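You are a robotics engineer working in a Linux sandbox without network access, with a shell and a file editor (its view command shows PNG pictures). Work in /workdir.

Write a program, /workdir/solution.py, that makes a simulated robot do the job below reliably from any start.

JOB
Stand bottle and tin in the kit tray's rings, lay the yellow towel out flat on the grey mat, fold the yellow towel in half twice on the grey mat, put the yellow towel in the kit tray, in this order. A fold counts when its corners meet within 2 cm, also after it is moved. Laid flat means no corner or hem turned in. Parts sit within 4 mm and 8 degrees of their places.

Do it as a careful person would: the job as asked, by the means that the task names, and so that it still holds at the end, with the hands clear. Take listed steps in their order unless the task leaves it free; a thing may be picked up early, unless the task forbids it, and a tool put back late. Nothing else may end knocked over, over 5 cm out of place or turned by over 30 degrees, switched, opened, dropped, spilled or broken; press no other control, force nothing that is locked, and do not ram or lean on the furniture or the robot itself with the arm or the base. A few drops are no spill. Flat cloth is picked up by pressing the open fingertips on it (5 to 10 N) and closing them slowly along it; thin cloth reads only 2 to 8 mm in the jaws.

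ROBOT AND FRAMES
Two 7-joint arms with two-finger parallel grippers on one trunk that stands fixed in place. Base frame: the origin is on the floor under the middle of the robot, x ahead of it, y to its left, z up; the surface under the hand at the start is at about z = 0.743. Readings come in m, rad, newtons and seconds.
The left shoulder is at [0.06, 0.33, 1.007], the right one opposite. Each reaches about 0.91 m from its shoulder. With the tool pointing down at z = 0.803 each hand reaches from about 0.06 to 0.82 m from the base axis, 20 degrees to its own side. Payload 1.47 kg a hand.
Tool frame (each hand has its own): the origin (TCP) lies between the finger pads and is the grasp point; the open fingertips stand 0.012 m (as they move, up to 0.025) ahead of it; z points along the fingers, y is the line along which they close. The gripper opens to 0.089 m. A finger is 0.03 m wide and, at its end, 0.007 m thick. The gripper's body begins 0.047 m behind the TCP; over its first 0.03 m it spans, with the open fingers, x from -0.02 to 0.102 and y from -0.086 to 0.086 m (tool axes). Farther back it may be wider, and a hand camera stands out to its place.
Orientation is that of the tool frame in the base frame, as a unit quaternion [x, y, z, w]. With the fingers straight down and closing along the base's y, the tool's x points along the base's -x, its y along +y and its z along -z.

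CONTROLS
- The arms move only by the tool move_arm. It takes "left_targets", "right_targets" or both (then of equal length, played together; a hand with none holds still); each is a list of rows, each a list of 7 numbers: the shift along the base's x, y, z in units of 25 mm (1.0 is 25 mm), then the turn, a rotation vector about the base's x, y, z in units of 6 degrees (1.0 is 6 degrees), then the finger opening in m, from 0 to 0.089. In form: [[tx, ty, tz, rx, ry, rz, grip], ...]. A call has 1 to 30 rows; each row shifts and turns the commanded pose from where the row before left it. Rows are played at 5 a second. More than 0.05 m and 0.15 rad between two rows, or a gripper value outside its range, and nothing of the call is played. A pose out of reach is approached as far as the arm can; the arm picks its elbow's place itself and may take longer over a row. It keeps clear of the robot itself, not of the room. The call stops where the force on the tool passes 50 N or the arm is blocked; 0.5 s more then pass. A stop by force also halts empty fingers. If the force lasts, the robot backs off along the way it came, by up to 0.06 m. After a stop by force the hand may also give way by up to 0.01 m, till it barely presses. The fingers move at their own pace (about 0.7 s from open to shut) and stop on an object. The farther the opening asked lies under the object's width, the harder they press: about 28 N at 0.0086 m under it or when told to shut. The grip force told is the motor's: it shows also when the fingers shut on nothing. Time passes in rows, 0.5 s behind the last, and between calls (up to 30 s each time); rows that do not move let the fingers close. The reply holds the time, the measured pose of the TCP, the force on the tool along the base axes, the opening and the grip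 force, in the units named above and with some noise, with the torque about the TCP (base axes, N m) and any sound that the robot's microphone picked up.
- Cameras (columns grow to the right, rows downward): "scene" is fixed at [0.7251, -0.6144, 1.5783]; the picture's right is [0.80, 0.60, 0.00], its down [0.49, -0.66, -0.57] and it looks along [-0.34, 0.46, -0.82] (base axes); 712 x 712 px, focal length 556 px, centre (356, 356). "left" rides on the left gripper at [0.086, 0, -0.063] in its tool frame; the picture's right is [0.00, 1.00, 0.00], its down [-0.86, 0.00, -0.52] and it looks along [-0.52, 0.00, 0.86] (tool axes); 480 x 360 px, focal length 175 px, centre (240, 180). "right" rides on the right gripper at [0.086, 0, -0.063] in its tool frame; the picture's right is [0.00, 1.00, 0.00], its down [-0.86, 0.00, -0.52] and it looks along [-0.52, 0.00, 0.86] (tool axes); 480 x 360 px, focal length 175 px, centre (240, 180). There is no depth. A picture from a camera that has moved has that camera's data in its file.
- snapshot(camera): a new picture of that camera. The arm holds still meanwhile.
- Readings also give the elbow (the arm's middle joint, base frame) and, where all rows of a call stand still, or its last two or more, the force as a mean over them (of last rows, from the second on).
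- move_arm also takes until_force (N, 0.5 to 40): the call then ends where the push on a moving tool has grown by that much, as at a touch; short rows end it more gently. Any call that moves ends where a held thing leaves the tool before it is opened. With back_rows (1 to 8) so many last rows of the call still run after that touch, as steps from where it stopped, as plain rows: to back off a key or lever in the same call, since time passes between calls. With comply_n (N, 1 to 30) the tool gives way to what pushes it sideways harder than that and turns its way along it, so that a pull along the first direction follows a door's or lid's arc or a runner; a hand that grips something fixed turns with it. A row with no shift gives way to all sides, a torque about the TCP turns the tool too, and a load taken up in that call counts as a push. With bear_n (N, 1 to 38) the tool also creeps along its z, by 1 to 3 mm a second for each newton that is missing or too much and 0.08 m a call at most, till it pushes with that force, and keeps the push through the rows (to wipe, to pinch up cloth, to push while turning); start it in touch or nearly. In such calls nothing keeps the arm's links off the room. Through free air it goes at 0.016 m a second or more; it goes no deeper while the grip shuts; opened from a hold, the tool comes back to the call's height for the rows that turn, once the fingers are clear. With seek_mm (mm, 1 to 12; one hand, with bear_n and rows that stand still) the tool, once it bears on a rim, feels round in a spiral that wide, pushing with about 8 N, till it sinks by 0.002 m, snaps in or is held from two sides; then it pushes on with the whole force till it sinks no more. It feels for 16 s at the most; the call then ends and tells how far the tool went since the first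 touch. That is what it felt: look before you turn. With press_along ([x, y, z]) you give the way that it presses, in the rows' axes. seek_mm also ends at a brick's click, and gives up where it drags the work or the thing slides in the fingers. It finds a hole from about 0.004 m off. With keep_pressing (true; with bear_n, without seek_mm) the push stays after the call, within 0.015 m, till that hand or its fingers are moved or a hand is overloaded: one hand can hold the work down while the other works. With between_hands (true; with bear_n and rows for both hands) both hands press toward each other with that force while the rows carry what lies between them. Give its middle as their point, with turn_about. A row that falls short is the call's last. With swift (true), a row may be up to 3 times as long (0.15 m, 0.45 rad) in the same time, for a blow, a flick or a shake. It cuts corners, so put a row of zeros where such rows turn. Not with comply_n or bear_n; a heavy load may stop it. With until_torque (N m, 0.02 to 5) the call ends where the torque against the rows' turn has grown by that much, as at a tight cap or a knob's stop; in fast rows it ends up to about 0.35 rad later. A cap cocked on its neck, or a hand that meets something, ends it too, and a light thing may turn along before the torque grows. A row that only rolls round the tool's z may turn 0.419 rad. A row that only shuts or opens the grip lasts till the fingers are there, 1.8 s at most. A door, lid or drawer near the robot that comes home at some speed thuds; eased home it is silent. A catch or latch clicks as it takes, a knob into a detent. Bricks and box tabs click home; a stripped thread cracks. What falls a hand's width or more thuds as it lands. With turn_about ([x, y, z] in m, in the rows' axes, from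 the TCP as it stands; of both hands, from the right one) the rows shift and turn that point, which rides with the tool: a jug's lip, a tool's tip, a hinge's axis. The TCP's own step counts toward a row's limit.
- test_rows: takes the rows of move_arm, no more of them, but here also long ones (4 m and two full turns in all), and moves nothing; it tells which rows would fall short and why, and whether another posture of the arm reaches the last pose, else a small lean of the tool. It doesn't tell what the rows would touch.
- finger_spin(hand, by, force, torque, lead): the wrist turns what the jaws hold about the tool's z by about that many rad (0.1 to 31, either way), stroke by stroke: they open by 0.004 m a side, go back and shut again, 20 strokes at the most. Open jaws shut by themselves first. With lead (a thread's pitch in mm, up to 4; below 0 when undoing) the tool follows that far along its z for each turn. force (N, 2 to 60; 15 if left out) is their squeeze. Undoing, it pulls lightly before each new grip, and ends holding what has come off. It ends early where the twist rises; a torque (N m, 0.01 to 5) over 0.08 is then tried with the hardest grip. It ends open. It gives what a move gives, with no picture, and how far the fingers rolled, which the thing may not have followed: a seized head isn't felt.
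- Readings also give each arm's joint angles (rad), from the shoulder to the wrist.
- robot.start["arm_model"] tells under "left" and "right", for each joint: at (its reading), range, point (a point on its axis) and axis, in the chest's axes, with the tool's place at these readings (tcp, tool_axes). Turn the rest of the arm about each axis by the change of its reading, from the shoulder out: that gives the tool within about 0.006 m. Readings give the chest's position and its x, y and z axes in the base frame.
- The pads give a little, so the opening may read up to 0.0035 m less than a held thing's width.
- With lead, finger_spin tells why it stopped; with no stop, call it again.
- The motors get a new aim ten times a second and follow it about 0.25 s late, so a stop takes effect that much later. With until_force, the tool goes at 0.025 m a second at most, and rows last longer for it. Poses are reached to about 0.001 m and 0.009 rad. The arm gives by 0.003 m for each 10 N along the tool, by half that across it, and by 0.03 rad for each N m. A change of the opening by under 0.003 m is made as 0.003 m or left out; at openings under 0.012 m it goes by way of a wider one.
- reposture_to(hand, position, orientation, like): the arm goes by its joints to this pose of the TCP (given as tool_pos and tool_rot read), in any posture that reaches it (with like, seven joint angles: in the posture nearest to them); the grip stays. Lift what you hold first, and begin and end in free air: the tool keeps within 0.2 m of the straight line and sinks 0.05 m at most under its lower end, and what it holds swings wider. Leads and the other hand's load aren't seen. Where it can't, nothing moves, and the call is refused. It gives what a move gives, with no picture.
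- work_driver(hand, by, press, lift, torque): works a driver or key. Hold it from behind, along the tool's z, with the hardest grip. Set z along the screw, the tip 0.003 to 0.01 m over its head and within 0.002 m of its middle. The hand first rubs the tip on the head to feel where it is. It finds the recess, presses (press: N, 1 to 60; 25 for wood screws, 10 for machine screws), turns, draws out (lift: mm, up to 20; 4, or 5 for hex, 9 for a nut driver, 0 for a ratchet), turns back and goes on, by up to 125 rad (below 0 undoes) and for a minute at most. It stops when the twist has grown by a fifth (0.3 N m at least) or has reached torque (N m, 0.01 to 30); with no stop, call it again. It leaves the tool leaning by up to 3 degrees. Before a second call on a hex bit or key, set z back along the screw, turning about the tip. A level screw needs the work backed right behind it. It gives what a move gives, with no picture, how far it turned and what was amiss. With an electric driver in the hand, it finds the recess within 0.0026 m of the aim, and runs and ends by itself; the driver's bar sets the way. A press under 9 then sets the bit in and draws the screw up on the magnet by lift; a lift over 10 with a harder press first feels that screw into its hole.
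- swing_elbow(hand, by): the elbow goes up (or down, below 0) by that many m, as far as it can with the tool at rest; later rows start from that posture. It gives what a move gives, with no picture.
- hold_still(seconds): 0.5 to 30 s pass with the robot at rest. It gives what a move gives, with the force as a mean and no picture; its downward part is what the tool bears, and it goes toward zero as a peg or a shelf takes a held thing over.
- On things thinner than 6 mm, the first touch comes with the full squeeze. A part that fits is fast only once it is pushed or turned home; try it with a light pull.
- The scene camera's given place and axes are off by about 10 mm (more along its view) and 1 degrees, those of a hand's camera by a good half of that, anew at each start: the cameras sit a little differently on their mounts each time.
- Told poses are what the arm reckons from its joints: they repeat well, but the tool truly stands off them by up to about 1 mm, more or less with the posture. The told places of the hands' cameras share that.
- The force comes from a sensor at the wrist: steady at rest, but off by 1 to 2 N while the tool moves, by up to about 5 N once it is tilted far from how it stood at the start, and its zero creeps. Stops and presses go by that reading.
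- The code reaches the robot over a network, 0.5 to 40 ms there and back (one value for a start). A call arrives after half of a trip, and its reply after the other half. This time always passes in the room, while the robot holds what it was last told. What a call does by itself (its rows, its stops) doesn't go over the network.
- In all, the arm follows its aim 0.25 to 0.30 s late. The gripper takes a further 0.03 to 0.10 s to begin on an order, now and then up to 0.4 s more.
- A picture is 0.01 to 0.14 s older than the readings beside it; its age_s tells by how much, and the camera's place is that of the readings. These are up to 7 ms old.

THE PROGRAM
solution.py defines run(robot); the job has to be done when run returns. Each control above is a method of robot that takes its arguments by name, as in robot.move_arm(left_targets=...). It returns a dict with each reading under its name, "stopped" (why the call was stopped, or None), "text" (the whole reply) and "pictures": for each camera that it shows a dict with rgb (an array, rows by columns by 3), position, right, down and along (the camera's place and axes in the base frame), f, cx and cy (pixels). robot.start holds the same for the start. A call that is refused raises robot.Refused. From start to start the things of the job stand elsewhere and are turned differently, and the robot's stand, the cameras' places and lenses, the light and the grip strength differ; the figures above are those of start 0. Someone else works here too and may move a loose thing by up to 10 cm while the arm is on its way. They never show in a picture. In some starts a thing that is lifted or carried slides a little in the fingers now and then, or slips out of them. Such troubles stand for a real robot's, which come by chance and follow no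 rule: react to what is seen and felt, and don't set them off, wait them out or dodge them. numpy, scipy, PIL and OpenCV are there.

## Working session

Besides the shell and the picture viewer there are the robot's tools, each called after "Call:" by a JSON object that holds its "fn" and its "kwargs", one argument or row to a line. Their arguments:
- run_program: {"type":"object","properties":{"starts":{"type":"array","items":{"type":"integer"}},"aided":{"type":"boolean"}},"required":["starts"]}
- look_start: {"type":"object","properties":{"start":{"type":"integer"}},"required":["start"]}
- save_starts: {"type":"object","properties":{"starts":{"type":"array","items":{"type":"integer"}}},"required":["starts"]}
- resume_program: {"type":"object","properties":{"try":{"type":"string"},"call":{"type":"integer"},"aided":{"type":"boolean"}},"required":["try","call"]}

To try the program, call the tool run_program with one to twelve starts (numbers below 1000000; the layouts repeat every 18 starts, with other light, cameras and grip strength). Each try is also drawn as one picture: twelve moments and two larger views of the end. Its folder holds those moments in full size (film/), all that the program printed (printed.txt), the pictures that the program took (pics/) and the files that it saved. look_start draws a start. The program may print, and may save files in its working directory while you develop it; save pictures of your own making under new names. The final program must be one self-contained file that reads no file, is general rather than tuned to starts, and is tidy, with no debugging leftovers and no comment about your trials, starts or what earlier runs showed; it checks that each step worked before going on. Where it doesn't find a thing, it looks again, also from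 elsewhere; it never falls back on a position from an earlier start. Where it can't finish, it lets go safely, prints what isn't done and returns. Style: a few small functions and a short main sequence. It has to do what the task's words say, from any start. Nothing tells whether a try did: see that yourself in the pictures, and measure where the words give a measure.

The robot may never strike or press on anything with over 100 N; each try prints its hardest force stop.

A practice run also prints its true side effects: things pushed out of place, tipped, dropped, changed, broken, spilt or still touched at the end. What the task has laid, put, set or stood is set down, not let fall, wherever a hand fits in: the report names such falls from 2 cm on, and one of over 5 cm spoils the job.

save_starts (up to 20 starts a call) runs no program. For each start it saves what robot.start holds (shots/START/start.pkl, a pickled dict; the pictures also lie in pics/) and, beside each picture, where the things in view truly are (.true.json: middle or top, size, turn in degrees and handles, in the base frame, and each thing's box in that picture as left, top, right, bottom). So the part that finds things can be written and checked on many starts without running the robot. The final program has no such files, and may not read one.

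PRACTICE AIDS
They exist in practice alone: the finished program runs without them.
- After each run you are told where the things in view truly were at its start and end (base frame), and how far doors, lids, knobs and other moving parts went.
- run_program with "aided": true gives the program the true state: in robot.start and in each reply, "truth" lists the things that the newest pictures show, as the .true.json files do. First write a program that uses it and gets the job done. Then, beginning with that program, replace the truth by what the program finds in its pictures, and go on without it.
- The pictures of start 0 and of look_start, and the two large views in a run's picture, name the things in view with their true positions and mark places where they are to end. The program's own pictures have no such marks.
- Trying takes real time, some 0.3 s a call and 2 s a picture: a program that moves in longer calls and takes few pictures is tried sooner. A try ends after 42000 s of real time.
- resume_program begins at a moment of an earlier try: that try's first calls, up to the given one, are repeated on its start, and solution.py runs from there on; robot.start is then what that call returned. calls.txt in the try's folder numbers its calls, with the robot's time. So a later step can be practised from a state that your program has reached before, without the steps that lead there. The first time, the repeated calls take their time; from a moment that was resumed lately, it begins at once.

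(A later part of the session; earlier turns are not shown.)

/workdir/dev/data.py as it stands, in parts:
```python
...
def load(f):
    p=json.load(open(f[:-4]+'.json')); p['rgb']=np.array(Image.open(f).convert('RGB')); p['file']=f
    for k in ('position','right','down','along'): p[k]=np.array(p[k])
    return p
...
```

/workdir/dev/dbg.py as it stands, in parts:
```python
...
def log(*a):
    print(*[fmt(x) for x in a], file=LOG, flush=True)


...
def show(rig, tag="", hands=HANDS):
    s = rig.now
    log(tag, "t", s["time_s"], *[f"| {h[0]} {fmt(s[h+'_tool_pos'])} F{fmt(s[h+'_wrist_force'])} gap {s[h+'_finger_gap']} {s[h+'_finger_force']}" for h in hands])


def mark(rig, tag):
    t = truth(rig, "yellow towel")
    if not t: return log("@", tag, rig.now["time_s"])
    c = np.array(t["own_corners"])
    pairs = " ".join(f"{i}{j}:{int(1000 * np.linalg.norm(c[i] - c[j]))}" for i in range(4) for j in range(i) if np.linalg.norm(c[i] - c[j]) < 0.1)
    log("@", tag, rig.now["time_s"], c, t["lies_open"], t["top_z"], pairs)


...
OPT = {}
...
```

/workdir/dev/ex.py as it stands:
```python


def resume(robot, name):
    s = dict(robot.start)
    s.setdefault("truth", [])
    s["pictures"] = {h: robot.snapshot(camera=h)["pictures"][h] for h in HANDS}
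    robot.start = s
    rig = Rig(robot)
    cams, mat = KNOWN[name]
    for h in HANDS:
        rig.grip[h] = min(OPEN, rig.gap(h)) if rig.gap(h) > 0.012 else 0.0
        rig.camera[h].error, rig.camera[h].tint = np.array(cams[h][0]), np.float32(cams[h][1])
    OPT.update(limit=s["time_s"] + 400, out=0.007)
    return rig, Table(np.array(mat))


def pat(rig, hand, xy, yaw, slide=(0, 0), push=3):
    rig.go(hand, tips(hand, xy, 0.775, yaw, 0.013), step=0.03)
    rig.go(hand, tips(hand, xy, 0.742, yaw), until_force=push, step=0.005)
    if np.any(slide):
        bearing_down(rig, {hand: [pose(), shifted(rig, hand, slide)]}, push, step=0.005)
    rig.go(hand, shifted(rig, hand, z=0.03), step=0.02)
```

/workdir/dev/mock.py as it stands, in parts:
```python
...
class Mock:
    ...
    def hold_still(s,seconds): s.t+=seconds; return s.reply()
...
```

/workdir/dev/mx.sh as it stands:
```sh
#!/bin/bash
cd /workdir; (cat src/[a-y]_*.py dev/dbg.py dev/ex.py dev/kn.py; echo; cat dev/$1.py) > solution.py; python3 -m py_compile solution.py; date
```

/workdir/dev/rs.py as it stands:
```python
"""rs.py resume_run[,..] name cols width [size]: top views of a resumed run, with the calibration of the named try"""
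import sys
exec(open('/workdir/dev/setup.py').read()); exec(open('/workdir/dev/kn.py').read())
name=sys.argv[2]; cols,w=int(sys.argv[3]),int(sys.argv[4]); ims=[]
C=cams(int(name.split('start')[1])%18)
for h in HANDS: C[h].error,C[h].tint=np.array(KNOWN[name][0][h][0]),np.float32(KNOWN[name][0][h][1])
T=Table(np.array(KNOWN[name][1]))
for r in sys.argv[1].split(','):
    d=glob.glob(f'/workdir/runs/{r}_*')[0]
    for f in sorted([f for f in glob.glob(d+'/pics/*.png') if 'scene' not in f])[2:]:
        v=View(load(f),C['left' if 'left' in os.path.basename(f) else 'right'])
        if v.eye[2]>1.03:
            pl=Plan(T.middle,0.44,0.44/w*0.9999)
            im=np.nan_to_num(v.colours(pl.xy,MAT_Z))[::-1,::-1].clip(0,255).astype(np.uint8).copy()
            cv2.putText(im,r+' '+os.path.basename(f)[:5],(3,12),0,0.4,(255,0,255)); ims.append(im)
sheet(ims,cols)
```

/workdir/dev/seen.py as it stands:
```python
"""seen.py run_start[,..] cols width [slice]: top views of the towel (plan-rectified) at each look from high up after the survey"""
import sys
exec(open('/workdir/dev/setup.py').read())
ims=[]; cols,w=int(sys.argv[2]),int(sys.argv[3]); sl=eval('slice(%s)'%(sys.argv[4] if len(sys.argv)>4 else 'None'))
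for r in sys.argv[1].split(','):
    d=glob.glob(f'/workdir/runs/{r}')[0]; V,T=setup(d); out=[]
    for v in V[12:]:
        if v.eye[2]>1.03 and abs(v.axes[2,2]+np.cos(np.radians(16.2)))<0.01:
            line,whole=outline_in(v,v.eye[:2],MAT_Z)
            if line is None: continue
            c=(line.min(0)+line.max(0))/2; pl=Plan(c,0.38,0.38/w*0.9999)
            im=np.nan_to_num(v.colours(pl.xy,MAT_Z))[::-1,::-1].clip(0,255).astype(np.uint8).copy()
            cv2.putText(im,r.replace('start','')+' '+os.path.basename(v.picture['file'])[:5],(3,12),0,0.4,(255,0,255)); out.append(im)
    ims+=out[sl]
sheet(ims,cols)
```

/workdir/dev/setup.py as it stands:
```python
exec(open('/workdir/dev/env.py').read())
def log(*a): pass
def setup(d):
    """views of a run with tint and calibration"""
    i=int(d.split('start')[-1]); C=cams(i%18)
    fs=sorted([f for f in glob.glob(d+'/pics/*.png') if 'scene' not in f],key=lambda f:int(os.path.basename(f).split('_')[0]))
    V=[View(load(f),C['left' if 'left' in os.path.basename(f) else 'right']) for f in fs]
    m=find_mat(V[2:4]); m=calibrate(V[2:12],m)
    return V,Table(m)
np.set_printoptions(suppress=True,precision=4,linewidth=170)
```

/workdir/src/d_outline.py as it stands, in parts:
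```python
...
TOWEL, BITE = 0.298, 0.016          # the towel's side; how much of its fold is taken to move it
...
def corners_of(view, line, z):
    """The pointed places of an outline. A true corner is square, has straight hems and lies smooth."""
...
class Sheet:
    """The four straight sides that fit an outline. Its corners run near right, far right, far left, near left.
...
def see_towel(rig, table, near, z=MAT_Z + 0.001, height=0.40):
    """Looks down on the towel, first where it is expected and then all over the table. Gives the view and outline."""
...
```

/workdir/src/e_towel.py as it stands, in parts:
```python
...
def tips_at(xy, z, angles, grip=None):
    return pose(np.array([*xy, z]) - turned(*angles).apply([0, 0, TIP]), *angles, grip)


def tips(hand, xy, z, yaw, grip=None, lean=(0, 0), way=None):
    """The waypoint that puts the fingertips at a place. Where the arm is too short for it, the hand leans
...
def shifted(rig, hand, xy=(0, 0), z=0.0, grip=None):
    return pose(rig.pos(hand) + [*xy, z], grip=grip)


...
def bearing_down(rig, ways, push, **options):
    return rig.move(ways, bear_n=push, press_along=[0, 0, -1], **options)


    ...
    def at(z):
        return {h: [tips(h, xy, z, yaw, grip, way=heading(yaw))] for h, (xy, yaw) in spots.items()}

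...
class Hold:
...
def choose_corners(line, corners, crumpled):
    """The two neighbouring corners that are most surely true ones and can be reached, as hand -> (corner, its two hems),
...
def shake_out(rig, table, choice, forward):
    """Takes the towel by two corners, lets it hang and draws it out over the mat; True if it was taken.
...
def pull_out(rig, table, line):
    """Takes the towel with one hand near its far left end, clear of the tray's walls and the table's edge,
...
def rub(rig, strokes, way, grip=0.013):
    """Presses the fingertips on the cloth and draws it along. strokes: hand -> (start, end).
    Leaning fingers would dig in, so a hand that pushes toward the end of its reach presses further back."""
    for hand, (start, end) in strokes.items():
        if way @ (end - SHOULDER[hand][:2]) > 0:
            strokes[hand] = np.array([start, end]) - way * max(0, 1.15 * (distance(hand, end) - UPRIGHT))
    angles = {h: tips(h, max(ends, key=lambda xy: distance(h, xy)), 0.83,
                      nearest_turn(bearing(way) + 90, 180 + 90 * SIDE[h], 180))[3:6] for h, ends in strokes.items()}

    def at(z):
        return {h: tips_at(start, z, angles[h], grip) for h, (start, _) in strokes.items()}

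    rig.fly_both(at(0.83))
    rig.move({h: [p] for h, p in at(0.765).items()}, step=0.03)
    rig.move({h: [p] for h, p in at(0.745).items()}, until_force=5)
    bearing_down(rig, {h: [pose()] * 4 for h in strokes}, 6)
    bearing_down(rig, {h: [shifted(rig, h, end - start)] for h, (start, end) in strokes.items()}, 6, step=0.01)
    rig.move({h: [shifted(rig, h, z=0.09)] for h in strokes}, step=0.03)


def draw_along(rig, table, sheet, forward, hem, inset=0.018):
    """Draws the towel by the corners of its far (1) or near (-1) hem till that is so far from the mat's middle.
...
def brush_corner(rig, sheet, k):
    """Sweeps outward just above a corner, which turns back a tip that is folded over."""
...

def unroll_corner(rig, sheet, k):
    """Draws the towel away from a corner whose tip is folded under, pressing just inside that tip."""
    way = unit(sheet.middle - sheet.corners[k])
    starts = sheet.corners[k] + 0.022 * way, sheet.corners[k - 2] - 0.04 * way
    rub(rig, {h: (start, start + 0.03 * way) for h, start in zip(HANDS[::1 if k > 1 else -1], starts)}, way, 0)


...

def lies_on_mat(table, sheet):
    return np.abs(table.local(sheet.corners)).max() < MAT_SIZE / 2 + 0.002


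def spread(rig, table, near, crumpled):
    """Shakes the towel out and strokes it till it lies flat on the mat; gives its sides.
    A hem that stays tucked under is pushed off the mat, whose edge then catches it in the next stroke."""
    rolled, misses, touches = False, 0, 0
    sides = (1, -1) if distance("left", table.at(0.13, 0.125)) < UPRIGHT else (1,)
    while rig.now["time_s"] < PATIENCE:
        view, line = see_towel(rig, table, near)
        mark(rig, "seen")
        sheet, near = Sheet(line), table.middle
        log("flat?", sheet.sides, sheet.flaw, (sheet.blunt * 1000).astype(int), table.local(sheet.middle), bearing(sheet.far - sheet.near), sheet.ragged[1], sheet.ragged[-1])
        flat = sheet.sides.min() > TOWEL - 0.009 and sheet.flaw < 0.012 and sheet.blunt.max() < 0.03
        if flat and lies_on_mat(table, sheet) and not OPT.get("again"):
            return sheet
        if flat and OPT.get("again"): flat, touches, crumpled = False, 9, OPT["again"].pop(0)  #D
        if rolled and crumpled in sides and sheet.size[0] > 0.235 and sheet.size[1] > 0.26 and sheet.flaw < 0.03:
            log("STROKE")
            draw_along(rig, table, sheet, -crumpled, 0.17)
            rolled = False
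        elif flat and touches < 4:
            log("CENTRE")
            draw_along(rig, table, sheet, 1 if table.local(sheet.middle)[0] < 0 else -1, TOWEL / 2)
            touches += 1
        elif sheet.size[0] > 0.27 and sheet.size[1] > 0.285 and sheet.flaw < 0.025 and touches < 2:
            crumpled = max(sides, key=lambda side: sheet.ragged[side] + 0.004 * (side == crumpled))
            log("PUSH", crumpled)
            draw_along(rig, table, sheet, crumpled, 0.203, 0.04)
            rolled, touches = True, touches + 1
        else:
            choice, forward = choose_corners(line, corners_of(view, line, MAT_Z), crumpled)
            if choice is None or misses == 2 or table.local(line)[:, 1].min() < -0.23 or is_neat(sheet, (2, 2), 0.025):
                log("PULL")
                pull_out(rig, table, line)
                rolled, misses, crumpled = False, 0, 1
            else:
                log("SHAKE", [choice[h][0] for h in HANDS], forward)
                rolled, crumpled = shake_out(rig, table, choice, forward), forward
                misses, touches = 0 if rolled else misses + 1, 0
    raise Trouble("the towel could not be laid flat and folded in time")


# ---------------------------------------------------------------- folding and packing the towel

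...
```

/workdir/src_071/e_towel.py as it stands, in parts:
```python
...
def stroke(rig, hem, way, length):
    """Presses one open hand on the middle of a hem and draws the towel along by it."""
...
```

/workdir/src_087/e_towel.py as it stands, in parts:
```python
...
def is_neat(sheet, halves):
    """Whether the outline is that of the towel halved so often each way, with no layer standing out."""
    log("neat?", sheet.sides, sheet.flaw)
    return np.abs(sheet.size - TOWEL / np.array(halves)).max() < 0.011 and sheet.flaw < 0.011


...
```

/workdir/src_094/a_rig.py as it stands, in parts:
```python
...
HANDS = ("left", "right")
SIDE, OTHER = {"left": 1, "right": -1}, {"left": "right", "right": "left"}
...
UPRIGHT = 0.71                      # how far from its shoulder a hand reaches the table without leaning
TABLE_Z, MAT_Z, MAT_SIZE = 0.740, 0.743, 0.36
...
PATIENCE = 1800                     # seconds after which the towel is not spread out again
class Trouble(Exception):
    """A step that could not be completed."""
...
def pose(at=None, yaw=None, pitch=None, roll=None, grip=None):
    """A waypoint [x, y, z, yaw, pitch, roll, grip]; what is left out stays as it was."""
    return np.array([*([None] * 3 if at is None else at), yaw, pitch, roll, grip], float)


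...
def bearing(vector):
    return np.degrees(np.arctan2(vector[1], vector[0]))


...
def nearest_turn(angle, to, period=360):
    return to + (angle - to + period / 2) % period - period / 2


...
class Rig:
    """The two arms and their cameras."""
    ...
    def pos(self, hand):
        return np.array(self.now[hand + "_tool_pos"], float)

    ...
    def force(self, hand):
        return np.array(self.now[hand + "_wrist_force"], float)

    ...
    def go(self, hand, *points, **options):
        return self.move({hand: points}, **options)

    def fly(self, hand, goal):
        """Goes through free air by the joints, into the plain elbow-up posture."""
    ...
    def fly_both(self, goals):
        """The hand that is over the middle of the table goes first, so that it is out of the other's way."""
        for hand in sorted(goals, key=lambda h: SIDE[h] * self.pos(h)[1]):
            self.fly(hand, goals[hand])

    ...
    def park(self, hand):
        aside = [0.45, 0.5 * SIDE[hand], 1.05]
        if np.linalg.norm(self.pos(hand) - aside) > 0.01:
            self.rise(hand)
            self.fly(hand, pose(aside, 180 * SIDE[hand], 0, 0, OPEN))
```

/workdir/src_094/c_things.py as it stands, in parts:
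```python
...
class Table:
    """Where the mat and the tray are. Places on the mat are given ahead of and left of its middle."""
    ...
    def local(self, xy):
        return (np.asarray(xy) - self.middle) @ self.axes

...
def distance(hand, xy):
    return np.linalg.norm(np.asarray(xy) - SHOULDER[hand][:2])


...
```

Call:
{"fn": "resume_program", "kwargs": {
  "try": "094_start63",
  "call": 388,
  "aided": true
}}

```text
start 63: the program crashed; ended at 798 s after 106 calls; force stops 0; side effects: none; picture: runs/096_start63/film.png
truly, at the start (base frame, m): polish bottle middle [0.6, 0.387, 0.801], turned -93.0 degrees; wax tin middle [0.655, 0.301, 0.76], turned -116.0 degrees; yellow towel middle [0.461, 0.377, 0.756], its own corners [[0.405, 0.49, 0.752], [0.448, 0.403, 0.741], [0.35, 0.267, 0.741], [0.557, 0.338, 0.742]], 34% lying open; grey mat top [0.495, 0.055, 0.743], turned -90.0 degrees; kit tray top [0.448, -0.263, 0.744], turned -90.0 degrees; kit tray middle [0.48, -0.263, 0.757], turned -90.0 degrees
truly, at the end (base frame, m): polish bottle middle [0.594, -0.309, 0.805], turned -93.0 degrees; wax tin middle [0.594, -0.209, 0.764], turned -117.0 degrees; yellow towel middle [0.521, 0.135, 0.753], its own corners [[0.694, 0.176, 0.741], [0.448, 0.178, 0.746], [0.464, 0.065, 0.744], [0.443, 0.245, 0.743]], 43% lying open; grey mat top [0.495, 0.055, 0.743], turned -90.0 degrees; kit tray top [0.448, -0.263, 0.744], turned -90.0 degrees; kit tray middle [0.481, -0.263, 0.757], turned -90.0 degrees
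Traceback (most recent call last):
  File "solution.py", line 1380, in run
    try: spread(rig, table, table.middle, CRUMPLED)
         ~~~~~~^^^^^^^^^^^^^^^^^^^^^^^^^^^^^^^^^^^^
  File "solution.py", line 1105, in spread
    pull_out(rig, table, line)
    ~~~~~~~~^^^^^^^^^^^^^^^^^^
  File "solution.py", line 994, in pull_out
    walls = abs(np.abs(grid - table.tray[:2]).max(1) - TRAY_SIZE / 2) - 0.015
                              ~~~~~~~~~~^^^^
TypeError: 'NoneType' object is not subscriptable
```

```bash
cd /workdir; cut -c1-200 runs/096_start63/log.txt; python3 dev/rs.py 096 094_start63 4 420
```

```text
@ seen 623.1 [[.653 .201 .744] [.651 -.093 .744] [.385 -.092 .744] [.386 .202 .744]] .98 .749 
flat? [.2974 .2838 .2957 .2815] .0045 [20 21 18 21] [.0163 -.0002] .1764 .0024 .0024
PUSH -1
@ seen 648.3 [[.581 .209 .744] [.585 -.087 .744] [.322 -.09 .744] [.315 .201 .744]] .92 .758 
flat? [.2963 .2668 .2987 .2742] .0135 [22 21 18 20] [-.0452 .0035] 1.54 .0028 .0122
STROKE
@ seen 674.8 [[.655 .201 .744] [.655 -.092 .744] [.36 -.095 .744] [.357 .2 .744]] 1. .75 
flat? [.2988 .3017 .2953 .2967] .0057 [21 21 20 21] [.0116 -.0015] .3465 .0038 .0036
SHAKE [[.6562 .1985] [.656 -.0917]] 1
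pinch [[left .0044]]
again [-.002 .0024] 1.548
pinch [[right .0061]]
   !! stop 708.1 stopped in row 4 (right hand): the held thing left the tool; the commanded pose is now the measured one
taut .2626 .
@ seen 728.0 [[.676 .197 .744] [.435 .181 .747] [.46 .063 .744] [.426 .245 .743]] .45 .784 31:64
flat? [.2301 .2027 .2006 .3173] .0516 [50 34 19 23] [.0299 .0805] -.1572 .0694 .045
SHAKE [[.691 .2003] [.4299 .2429]] -1
refused right [.39 .22 .9 -189.3 . . .09] it found no way there; nothing moved
   !! 737.2 right hand : row 18 (row 18: the arm would meet the other arm; short by 0.017 m and 0.0 rad)
pinch [[left .0065]]
   !! 752.8 right hand : row 1 (row 1: the arm would meet the other arm; short by 0.028 m and 0.0 rad)
again [.0055 .0023] 2.2
   !! 754.4 right hand : row 1 (row 1: the arm would meet the other arm; short by 0.024 m and 0.035 rad)
@ seen 768.6 [[.696 .192 .743] [.44 .18 .747] [.46 .064 .744] [.433 .246 .742]] .44 .784 31:66
flat? [.2372 .2064 .1877 .3029] .0519 [42 56 14 22] [.0295 .0776] -.8226 .0805 .0446
SHAKE [[.699 .1885] [.4363 .2429]] -1
refused right [.4 .22 .9 -191.7 . . .09] it found no way there; nothing moved
   !! 775.8 right hand : row 18 (row 18: the arm would meet the other arm; short by 0.035 m and 0.017 rad)
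pinch [[left .0032]]
   !! 785.6 right hand : row 1 (row 1: the arm would meet the other arm; short by 0.036 m and 0.0 rad)
again [.0086 .0011] 2.2
   !! 787.2 right hand : row 1 (row 1: the arm would meet the other arm; short by 0.027 m and 0.017 rad)
@ seen 797.3 [[.694 .176 .741] [.448 .178 .746] [.464 .065 .744] [.443 .245 .743]] .43 .783 31:67
flat? [.2408 .2113 .1941 .3047] .0587 [39 55 18 22] [.0389 .0774] -.9103 .0664 .0445
PULL
```

View /tmp/a.png

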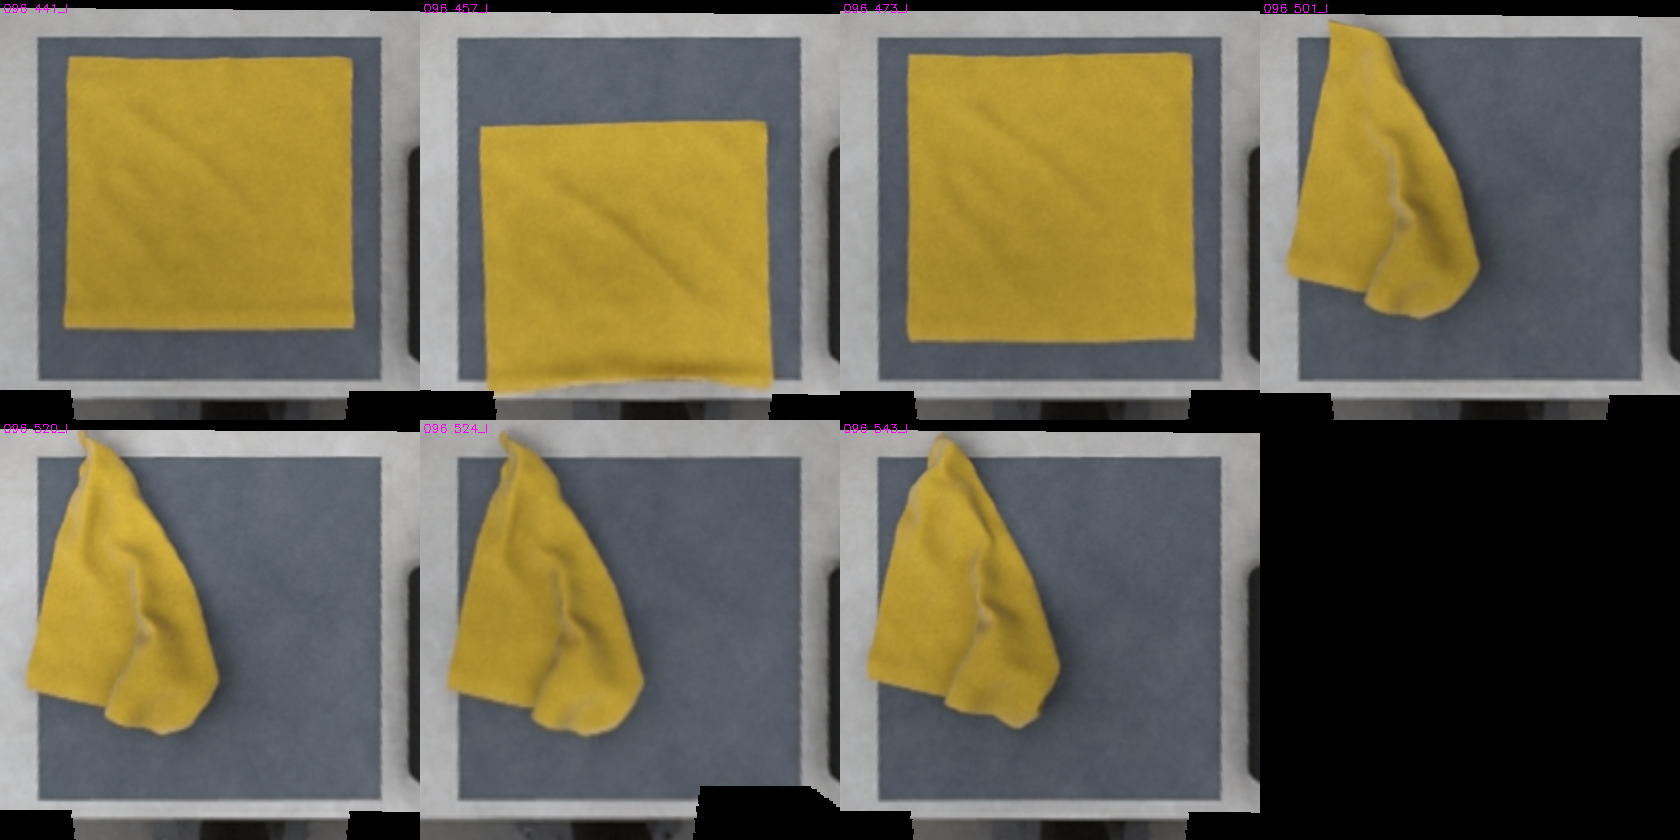

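```bash
cd /workdir && cat > /tmp/t.py <<'E'
import glob,re,numpy as np
S={'l':np.array([.06,.33]),'r':np.array([.06,-.33])}
def seg(p,a,b):
    t=np.clip((p-a)@(b-a)/((b-a)@(b-a)),0,1); return np.linalg.norm(p-a-t*(b-a))
out=[]
for f in sorted(glob.glob('/workdir/runs/0[789][0-9]_start*/log.txt')):
    L=open(f).read().split('\n')
    for i,l in enumerate(L):
        m=re.match(r'SHAKE \[\[(\S+) (\S+)\] \[(\S+) (\S+)\]\] (\S+)',l)
        if not m: continue
        a,b=np.array(m.groups()[:2],float),np.array(m.groups()[2:4],float)
        j=i+1
        while j<len(L) and not L[j].startswith('@ seen'): j+=1
        blk='\n'.join(L[i:j])
        out.append((min(seg(a,S['r'],b),seg(b,S['l'],a)),np.linalg.norm(a-b),'taut' in blk,blk.count('meet the other'),blk.count('refused'),f.split('/')[-2],a,b,m[5], L[j].split(']]')[-1][:12] if j<len(L) else ''))
out.sort(key=lambda o:o[0])
for o in out[:32]: print('%.3f %.3f'%o[:2],*o[2:])
print(len(out),[ (round(o[0],2),o[3],o[5]) for o in out[32:] if not o[2]])
E
python3 /tmp/t.py
```

```text
Traceback (most recent call last):
  File "/tmp/t.py", line 11, in <module>
    a,b=np.array(m.groups()[:2],float),np.array(m.groups()[2:4],float)
        ~~~~~~~~^^^^^^^^^^^^^^^^^^^^^^
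ValueError: could not convert string to float: '.'
```

```bash
cd /workdir && sed -i "s/a,b=np.array(m.groups()\[:2\],float),np.array(m.groups()\[2:4\],float)/g=[float(x+'0') for x in m.groups()[:4]]; a,b=np.array(g[:2]),np.array(g[2:])/" /tmp/t.py; python3 /tmp/t.py
```

```text
0.004 0.268 False 3 1 096_start63 [0.699  0.1885] [0.4363 0.2429] -1  .43 .783 31
0.011 0.265 False 3 1 096_start63 [0.691  0.2003] [0.4299 0.2429] -1  .44 .784 31
0.014 0.296 True 0 1 089_start39 [ 0.4347 -0.2948] [ 0.7309 -0.2922] -1  .92 .76 
0.018 0.284 False 3 1 094_start60 [ 0.4564 -0.2687] [ 0.7405 -0.256 ] -1  .83 .775 
0.043 0.263 True 1 0 094_start59 [ 0.2221 -0.1911] [ 0.4701 -0.1029] 1  .44 .773 20
0.051 0.167 True 0 0 094_start55 [0.4647 0.2228] [0.298  0.2147] 1  .83 .763 
0.051 0.167 True 0 0 071_start1 [0.4653 0.2227] [0.2988 0.2142] 1  .86 .789 
0.052 0.167 False 1 0 089_start37 [0.4655 0.2231] [0.2989 0.2135] 1  .44 .794 
0.055 0.238 True 0 1 073_start21 [ 0.5032 -0.1124] [ 0.7399 -0.0852] 1  .42 .777 21
0.060 0.291 True 2 0 089_start44 [ 0.3239 -0.2181] [ 0.6149 -0.2242] -1  .9 .757 
0.064 0.184 True 0 0 071_start14 [0.4409 0.1577] [0.2572 0.1705] 1  .73 .79 
0.065 0.277 False 3 0 094_start58 [ 0.3893 -0.1898] [ 0.6667 -0.1947] -1  .89 .765 
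0.066 0.211 True 0 0 073_start27 [0.5526 0.338 ] [0.3531 0.2688] 1  .56 .775 
0.067 0.211 True 0 0 071_start9 [0.5523 0.3395] [0.3536 0.2691] 1  .55 .776 
0.067 0.213 True 0 0 089_start45 [0.5532 0.3398] [0.3526 0.2688] 1  .56 .775 30
0.067 0.212 True 0 0 094_start63 [0.5541 0.338 ] [0.3545 0.2677] 1  .38 .783 10
0.071 0.164 True 0 0 094_start61 [0.4595 0.1984] [0.2967 0.1774] 1  .88 .77 
0.073 0.167 True 0 0 071_start7 [0.4595 0.1971] [0.2944 0.1746] 1  .88 .77 
0.074 0.168 True 0 0 089_start43 [0.4593 0.1972] [0.2931 0.1742] 1  .9 .757 
0.074 0.212 False 2 0 073_start21 [ 0.5556 -0.1894] [ 0.7621 -0.2372] 1  .31 .784 21
0.084 0.250 True 1 0 071_start1 [0.6373 0.1066] [0.3874 0.1137] -1  .82 .804 
0.098 0.249 True 0 0 071_start1 [0.5768 0.097 ] [0.3274 0.1014] -1 
0.099 0.183 True 0 0 094_start59 [0.4467 0.1609] [0.2656 0.1325] 1  .72 .77 
0.099 0.186 True 0 0 073_start23 [0.4463 0.1609] [0.2624 0.1335] 1  .87 .78 
0.099 0.200 True 0 0 094_start65 [0.4427 0.1774] [0.2445 0.15  ] 1  .75 .774 
0.100 0.293 True 1 0 094_start58 [0.6853 0.0777] [0.3923 0.0881] -1  .91 .758 
0.100 0.202 True 0 0 073_start29 [0.4415 0.1765] [0.2412 0.1488] 1  .83 .771 
0.102 0.212 False 0 0 073_start28 [ 0.5127 -0.0969] [ 0.7193 -0.145 ] 1 
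0.107 0.246 True 0 0 089_start53 [0.5195 0.159 ] [0.2746 0.1364] 1  .86 .759 
0.107 0.245 True 0 0 073_start35 [0.5213 0.1582] [0.2774 0.1348] 1  .84 .77 
0.108 0.271 True 0 0 073_start31 [ 0.5332 -0.1728] [ 0.7918 -0.2546] -1  .86 .773 
0.116 0.249 True 0 0 094_start60 [0.4113 0.0066] [0.6602 0.0157] 1  .78 .765 
193 [(np.float64(0.16), 0, '073_start33'), (np.float64(0.16), 0, '073_start33'), (np.float64(0.16), 0, '073_start21'), (np.float64(0.17), 0, '073_start29'), (np.float64(0.18), 0, '073_start28'), (np.float64(0.18), 0, '094_start63'), (np.float64(0.18), 0, '073_start29'), (np.float64(0.19), 0, '073_start33'), (np.float64(0.21), 0, '073_start27'), (np.float64(0.25), 0, '073_start33'), (np.float64(0.28), 0, '073_start31'), (np.float64(0.29), 0, '089_start43')]
```

```bash
cd /workdir && cat > dev/r8.py <<'E'
def run(robot):
    rig = Rig(robot); OPT.update(limit=900)
    table = Table(np.array([.395, -.095, 0]))
    plain = rig.move
    def move(ways, *a, **k):
        r = plain(ways, *a, **k)
        if "bear_n" in k or "until_force" in k:
            show(rig); log("      ", rig.now["right_joint angles"], rig.now["right_elbow"], rig.now["text"].split("\n")[0][:200])
        return r
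    rig.move = move
    for h in HANDS: rig.park(h)
    for a, b, y in ((.067, .152, .125), (-.06, -.152, .125), (-.09, -.163, .125)):
        log("rub", a, b)
        way = np.array([np.sign(b - a), 0])
        rub(rig, {"right": (table.at(a, -y), table.at(b, -y)), "left": (table.at(a, .07), table.at(b, .07))}, way)
        for h in HANDS: rig.park(h)
E
dev/mx.sh r8; python3 - <<'E'
import pickle
s=pickle.load(open('/workdir/shots/0/start.pkl','rb'))
for j in s['arm_model']['right']['joints'] if isinstance(s['arm_model']['right'],dict) and 'joints' in s['arm_model']['right'] else [s['arm_model']['right']]: print(j)
E
```

```text
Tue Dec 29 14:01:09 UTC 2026
{'at': [1.43588, -0.44838, -0.86848, 2.12983, -0.34907, 1.33012, -2.43788], 'range': [[-3.05433, 3.05433], [-2.02458, 2.05949], [-3.05433, 3.05433], [-0.05236, 3.15905], [-3.05433, 3.05433], [-1.65806, 3.10669], [-3.05433, 3.05433]], 'point': [[0.06, -0.33, 0.0], [0.06, -0.33, 0.0], [0.0429, -0.4559, 0.264], [0.0867, -0.431, 0.2787], [0.3702, -0.224, 0.267], [0.3702, -0.224, 0.267], [0.4279, -0.1749, 0.1699]], 'axis': [[0.0, 0.0, 1.0], [-0.9909, 0.1346, 0.0], [-0.0583, -0.4295, 0.9012], [-0.5475, 0.7686, 0.3309], [0.7386, 0.6298, -0.2406], [-0.649, 0.7608, -0.0011], [-0.001, -0.0024, -1.0]], 'slides': [False, False, False, False, False, False, False], 'tcp': [0.4277, -0.1753, 0.0201], 'tool_axes': [[-1.0, -0.0027, 0.001], [-0.0027, 1.0, -0.0024], [-0.001, -0.0024, -1.0]]}
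```

Call:
{"fn": "run_program", "kwargs": {
  "starts": [59],
  "aided": true
}}

```text
start 59: the program ran to its end; ended at 99 s after 49 calls; force stops 0; side effects: none; picture: runs/097_start59/film.png
truly, at the start (base frame, m): polish bottle middle [0.609, 0.13, 0.801], turned -66.0 degrees; wax tin middle [0.717, 0.163, 0.76], turned -120.0 degrees; yellow towel middle [0.346, 0.161, 0.757], its own corners [[0.287, 0.253, 0.748], [0.345, 0.186, 0.741], [0.261, 0.137, 0.741], [0.45, 0.163, 0.742]], 26% lying open; grey mat top [0.395, -0.095, 0.743], turned -90.0 degrees; kit tray top [0.348, -0.413, 0.744], turned -90.0 degrees; kit tray middle [0.381, -0.413, 0.757], turned -90.0 degrees
truly, at the end (base frame, m): polish bottle middle [0.609, 0.13, 0.801], turned -66.0 degrees; wax tin middle [0.717, 0.163, 0.76], turned -120.0 degrees; yellow towel middle [0.346, 0.161, 0.757], its own corners [[0.287, 0.253, 0.748], [0.345, 0.186, 0.741], [0.261, 0.137, 0.741], [0.45, 0.163, 0.742]], 26% lying open; grey mat top [0.395, -0.095, 0.743], turned -90.0 degrees; kit tray top [0.348, -0.413, 0.744], turned -90.0 degrees; kit tray middle [0.381, -0.413, 0.757], turned -90.0 degrees
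```

```bash
cd /workdir; cut -c1-230 runs/097_start59/log.txt
```

```text
rub .067 .152
 t 20.3 | l [.4628 -.0258 .7686] F[-.2 -.1 .2] gap 0.0129 0.1 | r [.4623 -.2197 .77] F[.3 .1 -.3] gap 0.0133 0.0
       [.042 .216 .216 2.4 -.103 .501 1.909] [.172 -.314 1.282] time_s: 20.3
 t 21.6 | l [.4631 -.0255 .7681] F[-1.6 1.1 7.0] gap 0.0129 0.2 | r [.4625 -.2203 .7681] F[-2.6 -.8 7.7] gap 0.0136 0.4
       [.04 .222 .216 2.4 -.099 .492 1.908] [.174 -.3142 1.282] time_s: 21.6
 t 24.5 | l [.5453 -.0264 .7681] F[-6.0 -.5 6.4] gap 0.0136 1.7 | r [.5463 -.2198 .768] F[-5.9 .2 6.4] gap 0.0136 1.2
       [.047 .426 .176 2.1 -.12 .618 1.878] [.2269 -.313 1.253] time_s: 24.5
rub -.06 -.152
 t 49.0 | l [.3355 -.0253 .7695] F[.2 . -.3] gap 0.0129 0.0 | r [.3356 -.2201 .7696] F[.1 .3 .] gap 0.0133 0.0
       [-.389 -.161 .843 2.9 .309 .403 1.735] [.0638 -.2889 1.302] time_s: 49.0
 t 50.4 | l [.3357 -.0254 .768] F[-1.7 2.8 6.9] gap 0.0129 0.1 | r [.3359 -.22 .7684] F[-1.3 .9 6.0] gap 0.0136 0.8
       [-.396 -.15 .846 2.9 .297 .396 1.742] [.0659 -.2899 1.302] time_s: 50.4
   !! stop 53.4 stopped in row 10 (right hand): the arm was blocked; the commanded pose is now the measured one
 t 53.4 | l [.2455 -.0253 .7681] F[.8 -.5 1.9] gap 0.0129 0.0 | r [.2665 -.1968 .7809] F[-.5 . -.3] gap 0.0133 0.1
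       [.037 -.466 .752 3.0 .738 .483 1.651] [-.039 -.2979 1.286] time_s: 53.4
rub -.09 -.163
 t 79.9 | l [.3056 -.0254 .7703] F[-.3 .1 .] gap 0.0133 0.1 | r [.3052 -.22 .7696] F[-.2 .1 -.2] gap 0.0133 0.0
       [-.367 -.3 .944 2.9 .59 .45 1.585] [.0219 -.2701 1.296] time_s: 79.9
 t 81.3 | l [.3056 -.0255 .7681] F[-.7 1.3 6.8] gap 0.0133 0.1 | r [.3057 -.22 .7684] F[.2 1.5 3.0] gap 0.0133 0.4
       [-.375 -.291 .953 2.9 .579 .442 1.593] [.0252 -.2701 1.296] time_s: 81.3
   !! stop 83.9 stopped in row 8 (right hand): the arm was blocked; the commanded pose is now the measured one
 t 83.9 | l [.2349 -.0255 .7683] F[1.1 -.4 1.1] gap 0.0129 0.1 | r [.271 -.1712 .7906] F[-.1 . .1] gap 0.0133 0.0
       [-.012 -.504 .874 3.0 .883 .518 1.6] [-.0521 -.2881 1.28] time_s: 83.9
```

```bash
cd /workdir && grep -n -A3 "^def rub" sol_088.py | head; grep -n "UPRIGHT\|0.71" sol_088.py | head -5; python3 dev/seen.py 089_start39 5 330
```

```text
999:def rub(rig, strokes, way, grip=0.013):
1000-    """Presses the fingertips on the cloth and draws it along. strokes: hand -> (start, end).
1001-    Leaning fingers would dig in, so a hand that pushes toward the end of its reach presses further back."""
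1002-    for hand, (start, end) in strokes.items():
424:    side = view.colours(place + Plan([0, 0], 0.0371, 0.001).xy @ [way, across(way)], MAT_Z + 0.052)
```

View /tmp/a.png

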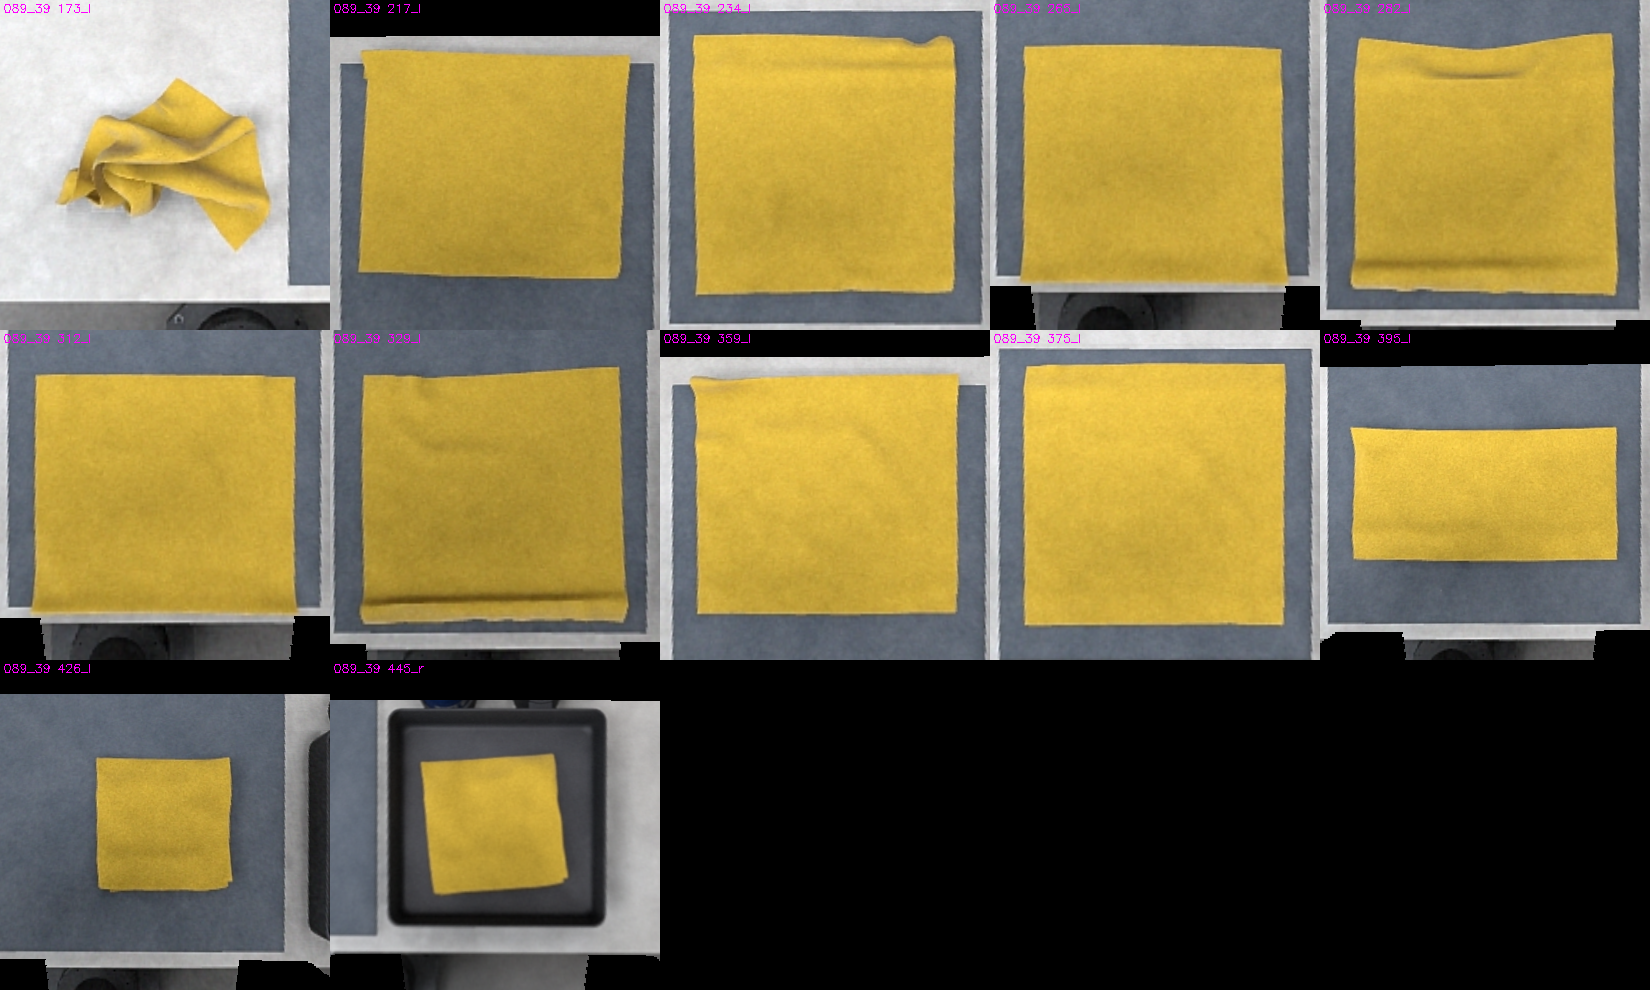

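```bash
cd /workdir && cat > dev/r8.py <<'E'
def rub(rig, strokes, way, grip=0.013):
    angles = {h: tips(h, max(ends, key=lambda xy: distance(h, xy)), 0.83,
                      nearest_turn(bearing(way) + 90, 180 + 90 * SIDE[h], 180))[3:6] for h, ends in strokes.items()}

    def at(z):
        return {h: tips_at(start, z, angles[h], grip) for h, (start, _) in strokes.items()}

    rig.fly_both(at(0.83))
    rig.move({h: [p] for h, p in at(0.765).items()}, step=0.03)
    rig.move({h: [p] for h, p in at(0.745).items()}, until_force=5)
    bearing_down(rig, {h: [pose()] * 4 for h in strokes}, 6)
    rig.now = rig.robot.hold_still(seconds=1); show(rig, "still")
    rig.move({h: [shifted(rig, h, z=-0.0015), pose(), pose()] for h in strokes}); show(rig, "pressed")
    for k in range(4):
        rig.move({h: [shifted(rig, h, (end - start) / 4)] for h, (start, end) in strokes.items()}, step=0.01); show(rig, "plain")
        log("      ", rig.now["right_joint angles"], rig.now["right_elbow"])
    rig.move({h: [shifted(rig, h, z=0.09)] for h in strokes}, step=0.03)


def run(robot):
    rig = Rig(robot); OPT.update(limit=900)
    table = Table(np.array([.395, -.095, 0]))
    plain = rig.move
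    def move(ways, *a, **k):
        r = plain(ways, *a, **k)
        if "bear_n" in k or "until_force" in k:
            show(rig); log("      ", rig.now["right_joint angles"], rig.now["right_elbow"])
        return r
    rig.move = move
    for h in HANDS: rig.park(h)
    for a, b, y in ((-.06, -.163, .125),):
        log("rub", a, b)
        way = np.array([np.sign(b - a), 0])
        rub(rig, {"right": (table.at(a, -y), table.at(b, -y)), "left": (table.at(a, .07), table.at(b, .07))}, way)
        rig.park("left")
    for yaw in (90, 0, -90, 180):
        rig.fly("right", tips("right", table.at(-.06, -.125), .80, yaw, .013))
        rig.go("right", tips("right", table.at(-.06, -.125), .75, yaw))
        rig.go("right", tips("right", table.at(-.163, -.125), .75, yaw), step=.01); show(rig, str(yaw), ["right"]); log("      ", rig.now["right_joint angles"], rig.now["right_elbow"])
        rig.go("right", tips("right", table.at(-.06, -.125), .75, yaw), step=.02); show(rig, str(yaw), ["right"]); log("      ", rig.now["right_joint angles"], rig.now["right_elbow"])
E
dev/mx.sh r8
```

```text
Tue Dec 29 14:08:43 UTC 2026
```

Call:
{"fn": "run_program", "kwargs": {
  "starts": [59],
  "aided": true
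}}

```text
start 59: the program ran to its end; ended at 78 s after 41 calls; force stops 0; side effects: none; picture: runs/098_start59/film.png
truly, at the start (base frame, m): polish bottle middle [0.609, 0.13, 0.801], turned -66.0 degrees; wax tin middle [0.717, 0.163, 0.76], turned -120.0 degrees; yellow towel middle [0.346, 0.161, 0.757], its own corners [[0.287, 0.253, 0.748], [0.345, 0.186, 0.741], [0.261, 0.137, 0.741], [0.45, 0.163, 0.742]], 26% lying open; grey mat top [0.395, -0.095, 0.743], turned -90.0 degrees; kit tray top [0.348, -0.413, 0.744], turned -90.0 degrees; kit tray middle [0.381, -0.413, 0.757], turned -90.0 degrees
truly, at the end (base frame, m): polish bottle middle [0.609, 0.13, 0.801], turned -66.0 degrees; wax tin middle [0.717, 0.163, 0.76], turned -120.0 degrees; yellow towel middle [0.346, 0.161, 0.757], its own corners [[0.287, 0.253, 0.748], [0.345, 0.186, 0.741], [0.261, 0.137, 0.741], [0.45, 0.163, 0.742]], 26% lying open; grey mat top [0.395, -0.095, 0.743], turned -90.0 degrees; kit tray top [0.348, -0.413, 0.744], turned -90.0 degrees; kit tray middle [0.381, -0.413, 0.757], turned -90.0 degrees
```

```bash
cd /workdir; cut -c1-230 runs/098_start59/log.txt
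```

```text
rub -.06 -.163
 t 20.0 | l [.3347 -.0245 .7695] F[-.1 .1 .] gap 0.0129 0.1 | r [.335 -.2201 .7694] F[.1 .6 .1] gap 0.0133 0.1
       [-.408 -.164 .867 2.9 .319 .407 1.728] [.063 -.288 1.302]
 t 21.4 | l [.3354 -.0253 .7682] F[-1.9 2.6 7.4] gap 0.0129 0.0 | r [.3355 -.2199 .7686] F[.3 -2.0 3.5] gap 0.0133 0.0
       [-.417 -.155 .871 2.9 .307 .398 1.737] [.0651 -.2879 1.302]
still t 22.9 | l [.3354 -.0253 .7682] F[-1.9 2.6 7.0] gap 0.0129 0.0 | r [.3355 -.2199 .7686] F[.6 -1.8 3.1] gap 0.0133 0.1
pressed t 24.1 | l [.3355 -.0253 .7682] F[-2.5 3.4 9.4] gap 0.0129 0.1 | r [.3356 -.2199 .7686] F[-1.9 -3.4 10.2] gap 0.0133 0.1
plain t 25.2 | l [.3147 -.0256 .7681] F[6.4 .8 7.2] gap 0.0136 1.3 | r [.3134 -.2189 .7685] F[4.1 -.7 5.2] gap 0.0136 1.1
       [-.304 -.237 .843 2.9 .452 .398 1.681] [.0379 -.282 1.3]
plain t 26.4 | l [.2891 -.0258 .7682] F[6.9 2.2 8.1] gap 0.0136 1.7 | r [.2872 -.2186 .7681] F[4.6 .3 5.2] gap 0.014 1.3
       [-.175 -.332 .813 3.0 .583 .429 1.646] [.0061 -.282 1.296]
plain t 28.3 | l [.259 -.0262 .768] F[1. 1. 7.7] gap 0.0123 0.1 | r [.2591 -.2189 .768] F[1. .3 6.9] gap 0.0133 0.0
       [.072 -.401 .637 3.1 .559 .447 1.728] [-.0171 -.3039 1.293]
plain t 30.9 | l [.2376 -.0267 .7679] F[6.9 1.7 8.4] gap 0.0136 2.1 | r [.2325 -.2192 .7681] F[-1. -.1 10.3] gap 0.0133 0.0
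       [.85 -.494 -.483 3.2 -.494 .48 2.4] [.0141 -.42 1.287]
90 t 45.6 | r [.2315 -.2198 .7746] F[.3 .1 -.2] gap 0.0133 0.0
       [.862 -.562 -.51 3.2 -.529 .538 2.5] [.003 -.4359 1.279]
90 t 47.3 | r [.3355 -.2205 .7744] F[-.6 .2 .2] gap 0.0133 0.0
       [1.021 -.168 -.707 2.9 -.258 .424 2.1] [.0841 -.3559 1.303]
0 t 57.7 | r [.232 -.2203 .774] F[.4 . -.1] gap 0.0133 0.2
       [.895 -.564 -.564 3.2 -.583 .546 -2.2] [.008 -.4401 1.278]
0 t 59.4 | r [.3352 -.2201 .7747] F[.2 .4 .2] gap 0.0133 0.0
       [1.107 -.185 -.801 2.9 -.321 .433 -2.5] [.0859 -.3631 1.302]
-90 t 66.4 | r [.2321 -.2189 .7738] F[.2 -.1 -.1] gap 0.0133 0.1
       [.808 -.531 -.407 3.2 -.414 .518 -.754] [.001 -.4211 1.284]
-90 t 68.1 | r [.3355 -.2204 .7748] F[-.3 -.1 .1] gap 0.0133 0.2
       [.918 -.159 -.592 2.9 -.222 .421 -1.038] [.081 -.3511 1.303]
180 t 76.0 | r [.2326 -.2207 .774] F[-.1 .2 .6] gap 0.0133 0.2
       [.859 -.553 -.508 3.2 -.527 .536 .881] [.004 -.4341 1.28]
180 t 77.8 | r [.3354 -.2205 .7748] F[-.1 .6 -.1] gap 0.0133 0.0
       [1.021 -.169 -.705 2.9 -.269 .429 .569] [.084 -.3558 1.303]
```

```bash
cd /workdir && python3 - <<'E'
p='src/e_towel.py'; s=open(p).read()
s=s.replace('''    bearing_down(rig, {h: [shifted(rig, h, end - start)] for h, (start, end) in strokes.items()}, 6, step=0.01)
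''','''    rig.move({h: [shifted(rig, h, z=-0.001), shifted(rig, h, end - start, -0.001)] for h, (start, end) in strokes.items()}, step=0.01)
    log("rubbed", [[rig.force(h)[2], np.linalg.norm(rig.pos(h)[:2] - strokes[h][1])] for h in strokes])
''')
a=s.index('def unroll_corner'); b=s.index('def lies_on_mat')
s=s[:a]+s[b:]
a=s.index('def spread'); b=s.index('# ---------------------------------------------------------------- folding and packing')
s=s[:a]+'''def spread(rig, table, near, crumpled):
    """Shakes the towel out and strokes it till it lies flat on the mat; gives its sides.
    A hem that stays tucked under is pushed off the mat, whose edge then catches it in the next stroke."""
    rolled, misses, touches = False, 0, 0
    sides = (1, -1) if distance("left", table.at(0.13, 0.125)) < UPRIGHT else (1,)
    while rig.now["time_s"] < PATIENCE:
        view, line = see_towel(rig, table, near)
        mark(rig, "seen")
        sheet, near = Sheet(line), table.middle
        log("flat?", sheet.sides, sheet.flaw, (sheet.blunt * 1000).astype(int), table.local(sheet.middle), bearing(sheet.far - sheet.near), int(sheet.ragged[1] * 1e3), int(sheet.ragged[-1] * 1e3))
        square, pointed = sheet.sides.min() > TOWEL - 0.009 and sheet.flaw < 0.012, sheet.blunt.max() < 0.03
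        if square and pointed and OPT.get("again"): square, touches, rolled, crumpled = False, 9, False, OPT["again"].pop(0)  #D
        if square and pointed and lies_on_mat(table, sheet):
            return sheet
        worse = max((1, -1), key=lambda side: sheet.ragged[side] + 0.004 * (side == crumpled))
        if rolled and crumpled in sides and sheet.size[0] > 0.235 and sheet.size[1] > 0.26 and sheet.flaw < 0.03:
            log("STROKE")
            draw_along(rig, table, sheet, -crumpled, 0.17)
            rolled = False
        elif square and pointed and touches < 4:
            log("CENTRE")
            draw_along(rig, table, sheet, 1 if table.local(sheet.middle)[0] < 0 else -1, TOWEL / 2)
            touches += 1
        elif square and not pointed and touches == 1:
            log("BRUSH")
            brush_corner(rig, sheet, sheet.blunt.argmax())
            touches += 1
        elif worse in sides and sheet.size[0] > 0.27 and sheet.size[1] > 0.285 and sheet.flaw < 0.025 and touches < 2:
            log("PUSH", worse)
            draw_along(rig, table, sheet, worse, 0.203, 0.04)
            rolled, crumpled, touches = True, worse, touches + 1
        else:
            choice, forward = choose_corners(line, corners_of(view, line, MAT_Z), crumpled)
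            if choice is None or misses == 2 or table.local(line)[:, 1].min() < -0.23 or is_neat(sheet, (2, 2), 0.025):
                log("PULL")
                pull_out(rig, table, line)
                rolled, misses, crumpled = False, 0, 1
            else:
                log("SHAKE", [choice[h][0] for h in HANDS], forward)
                rolled, crumpled = shake_out(rig, table, choice, forward), forward
                misses, touches = 0 if rolled else misses + 1, 0
    raise Trouble("the towel could not be laid flat and folded in time")


'''+s[b:]
open(p,'w').write(s)
E
ls shots | sort -n | tr '\n' ' '
```

```text
0 1 2 3 4 5 6 7 8 9 10 11 12 13 14 15 16 17 36 37 40 44 
```

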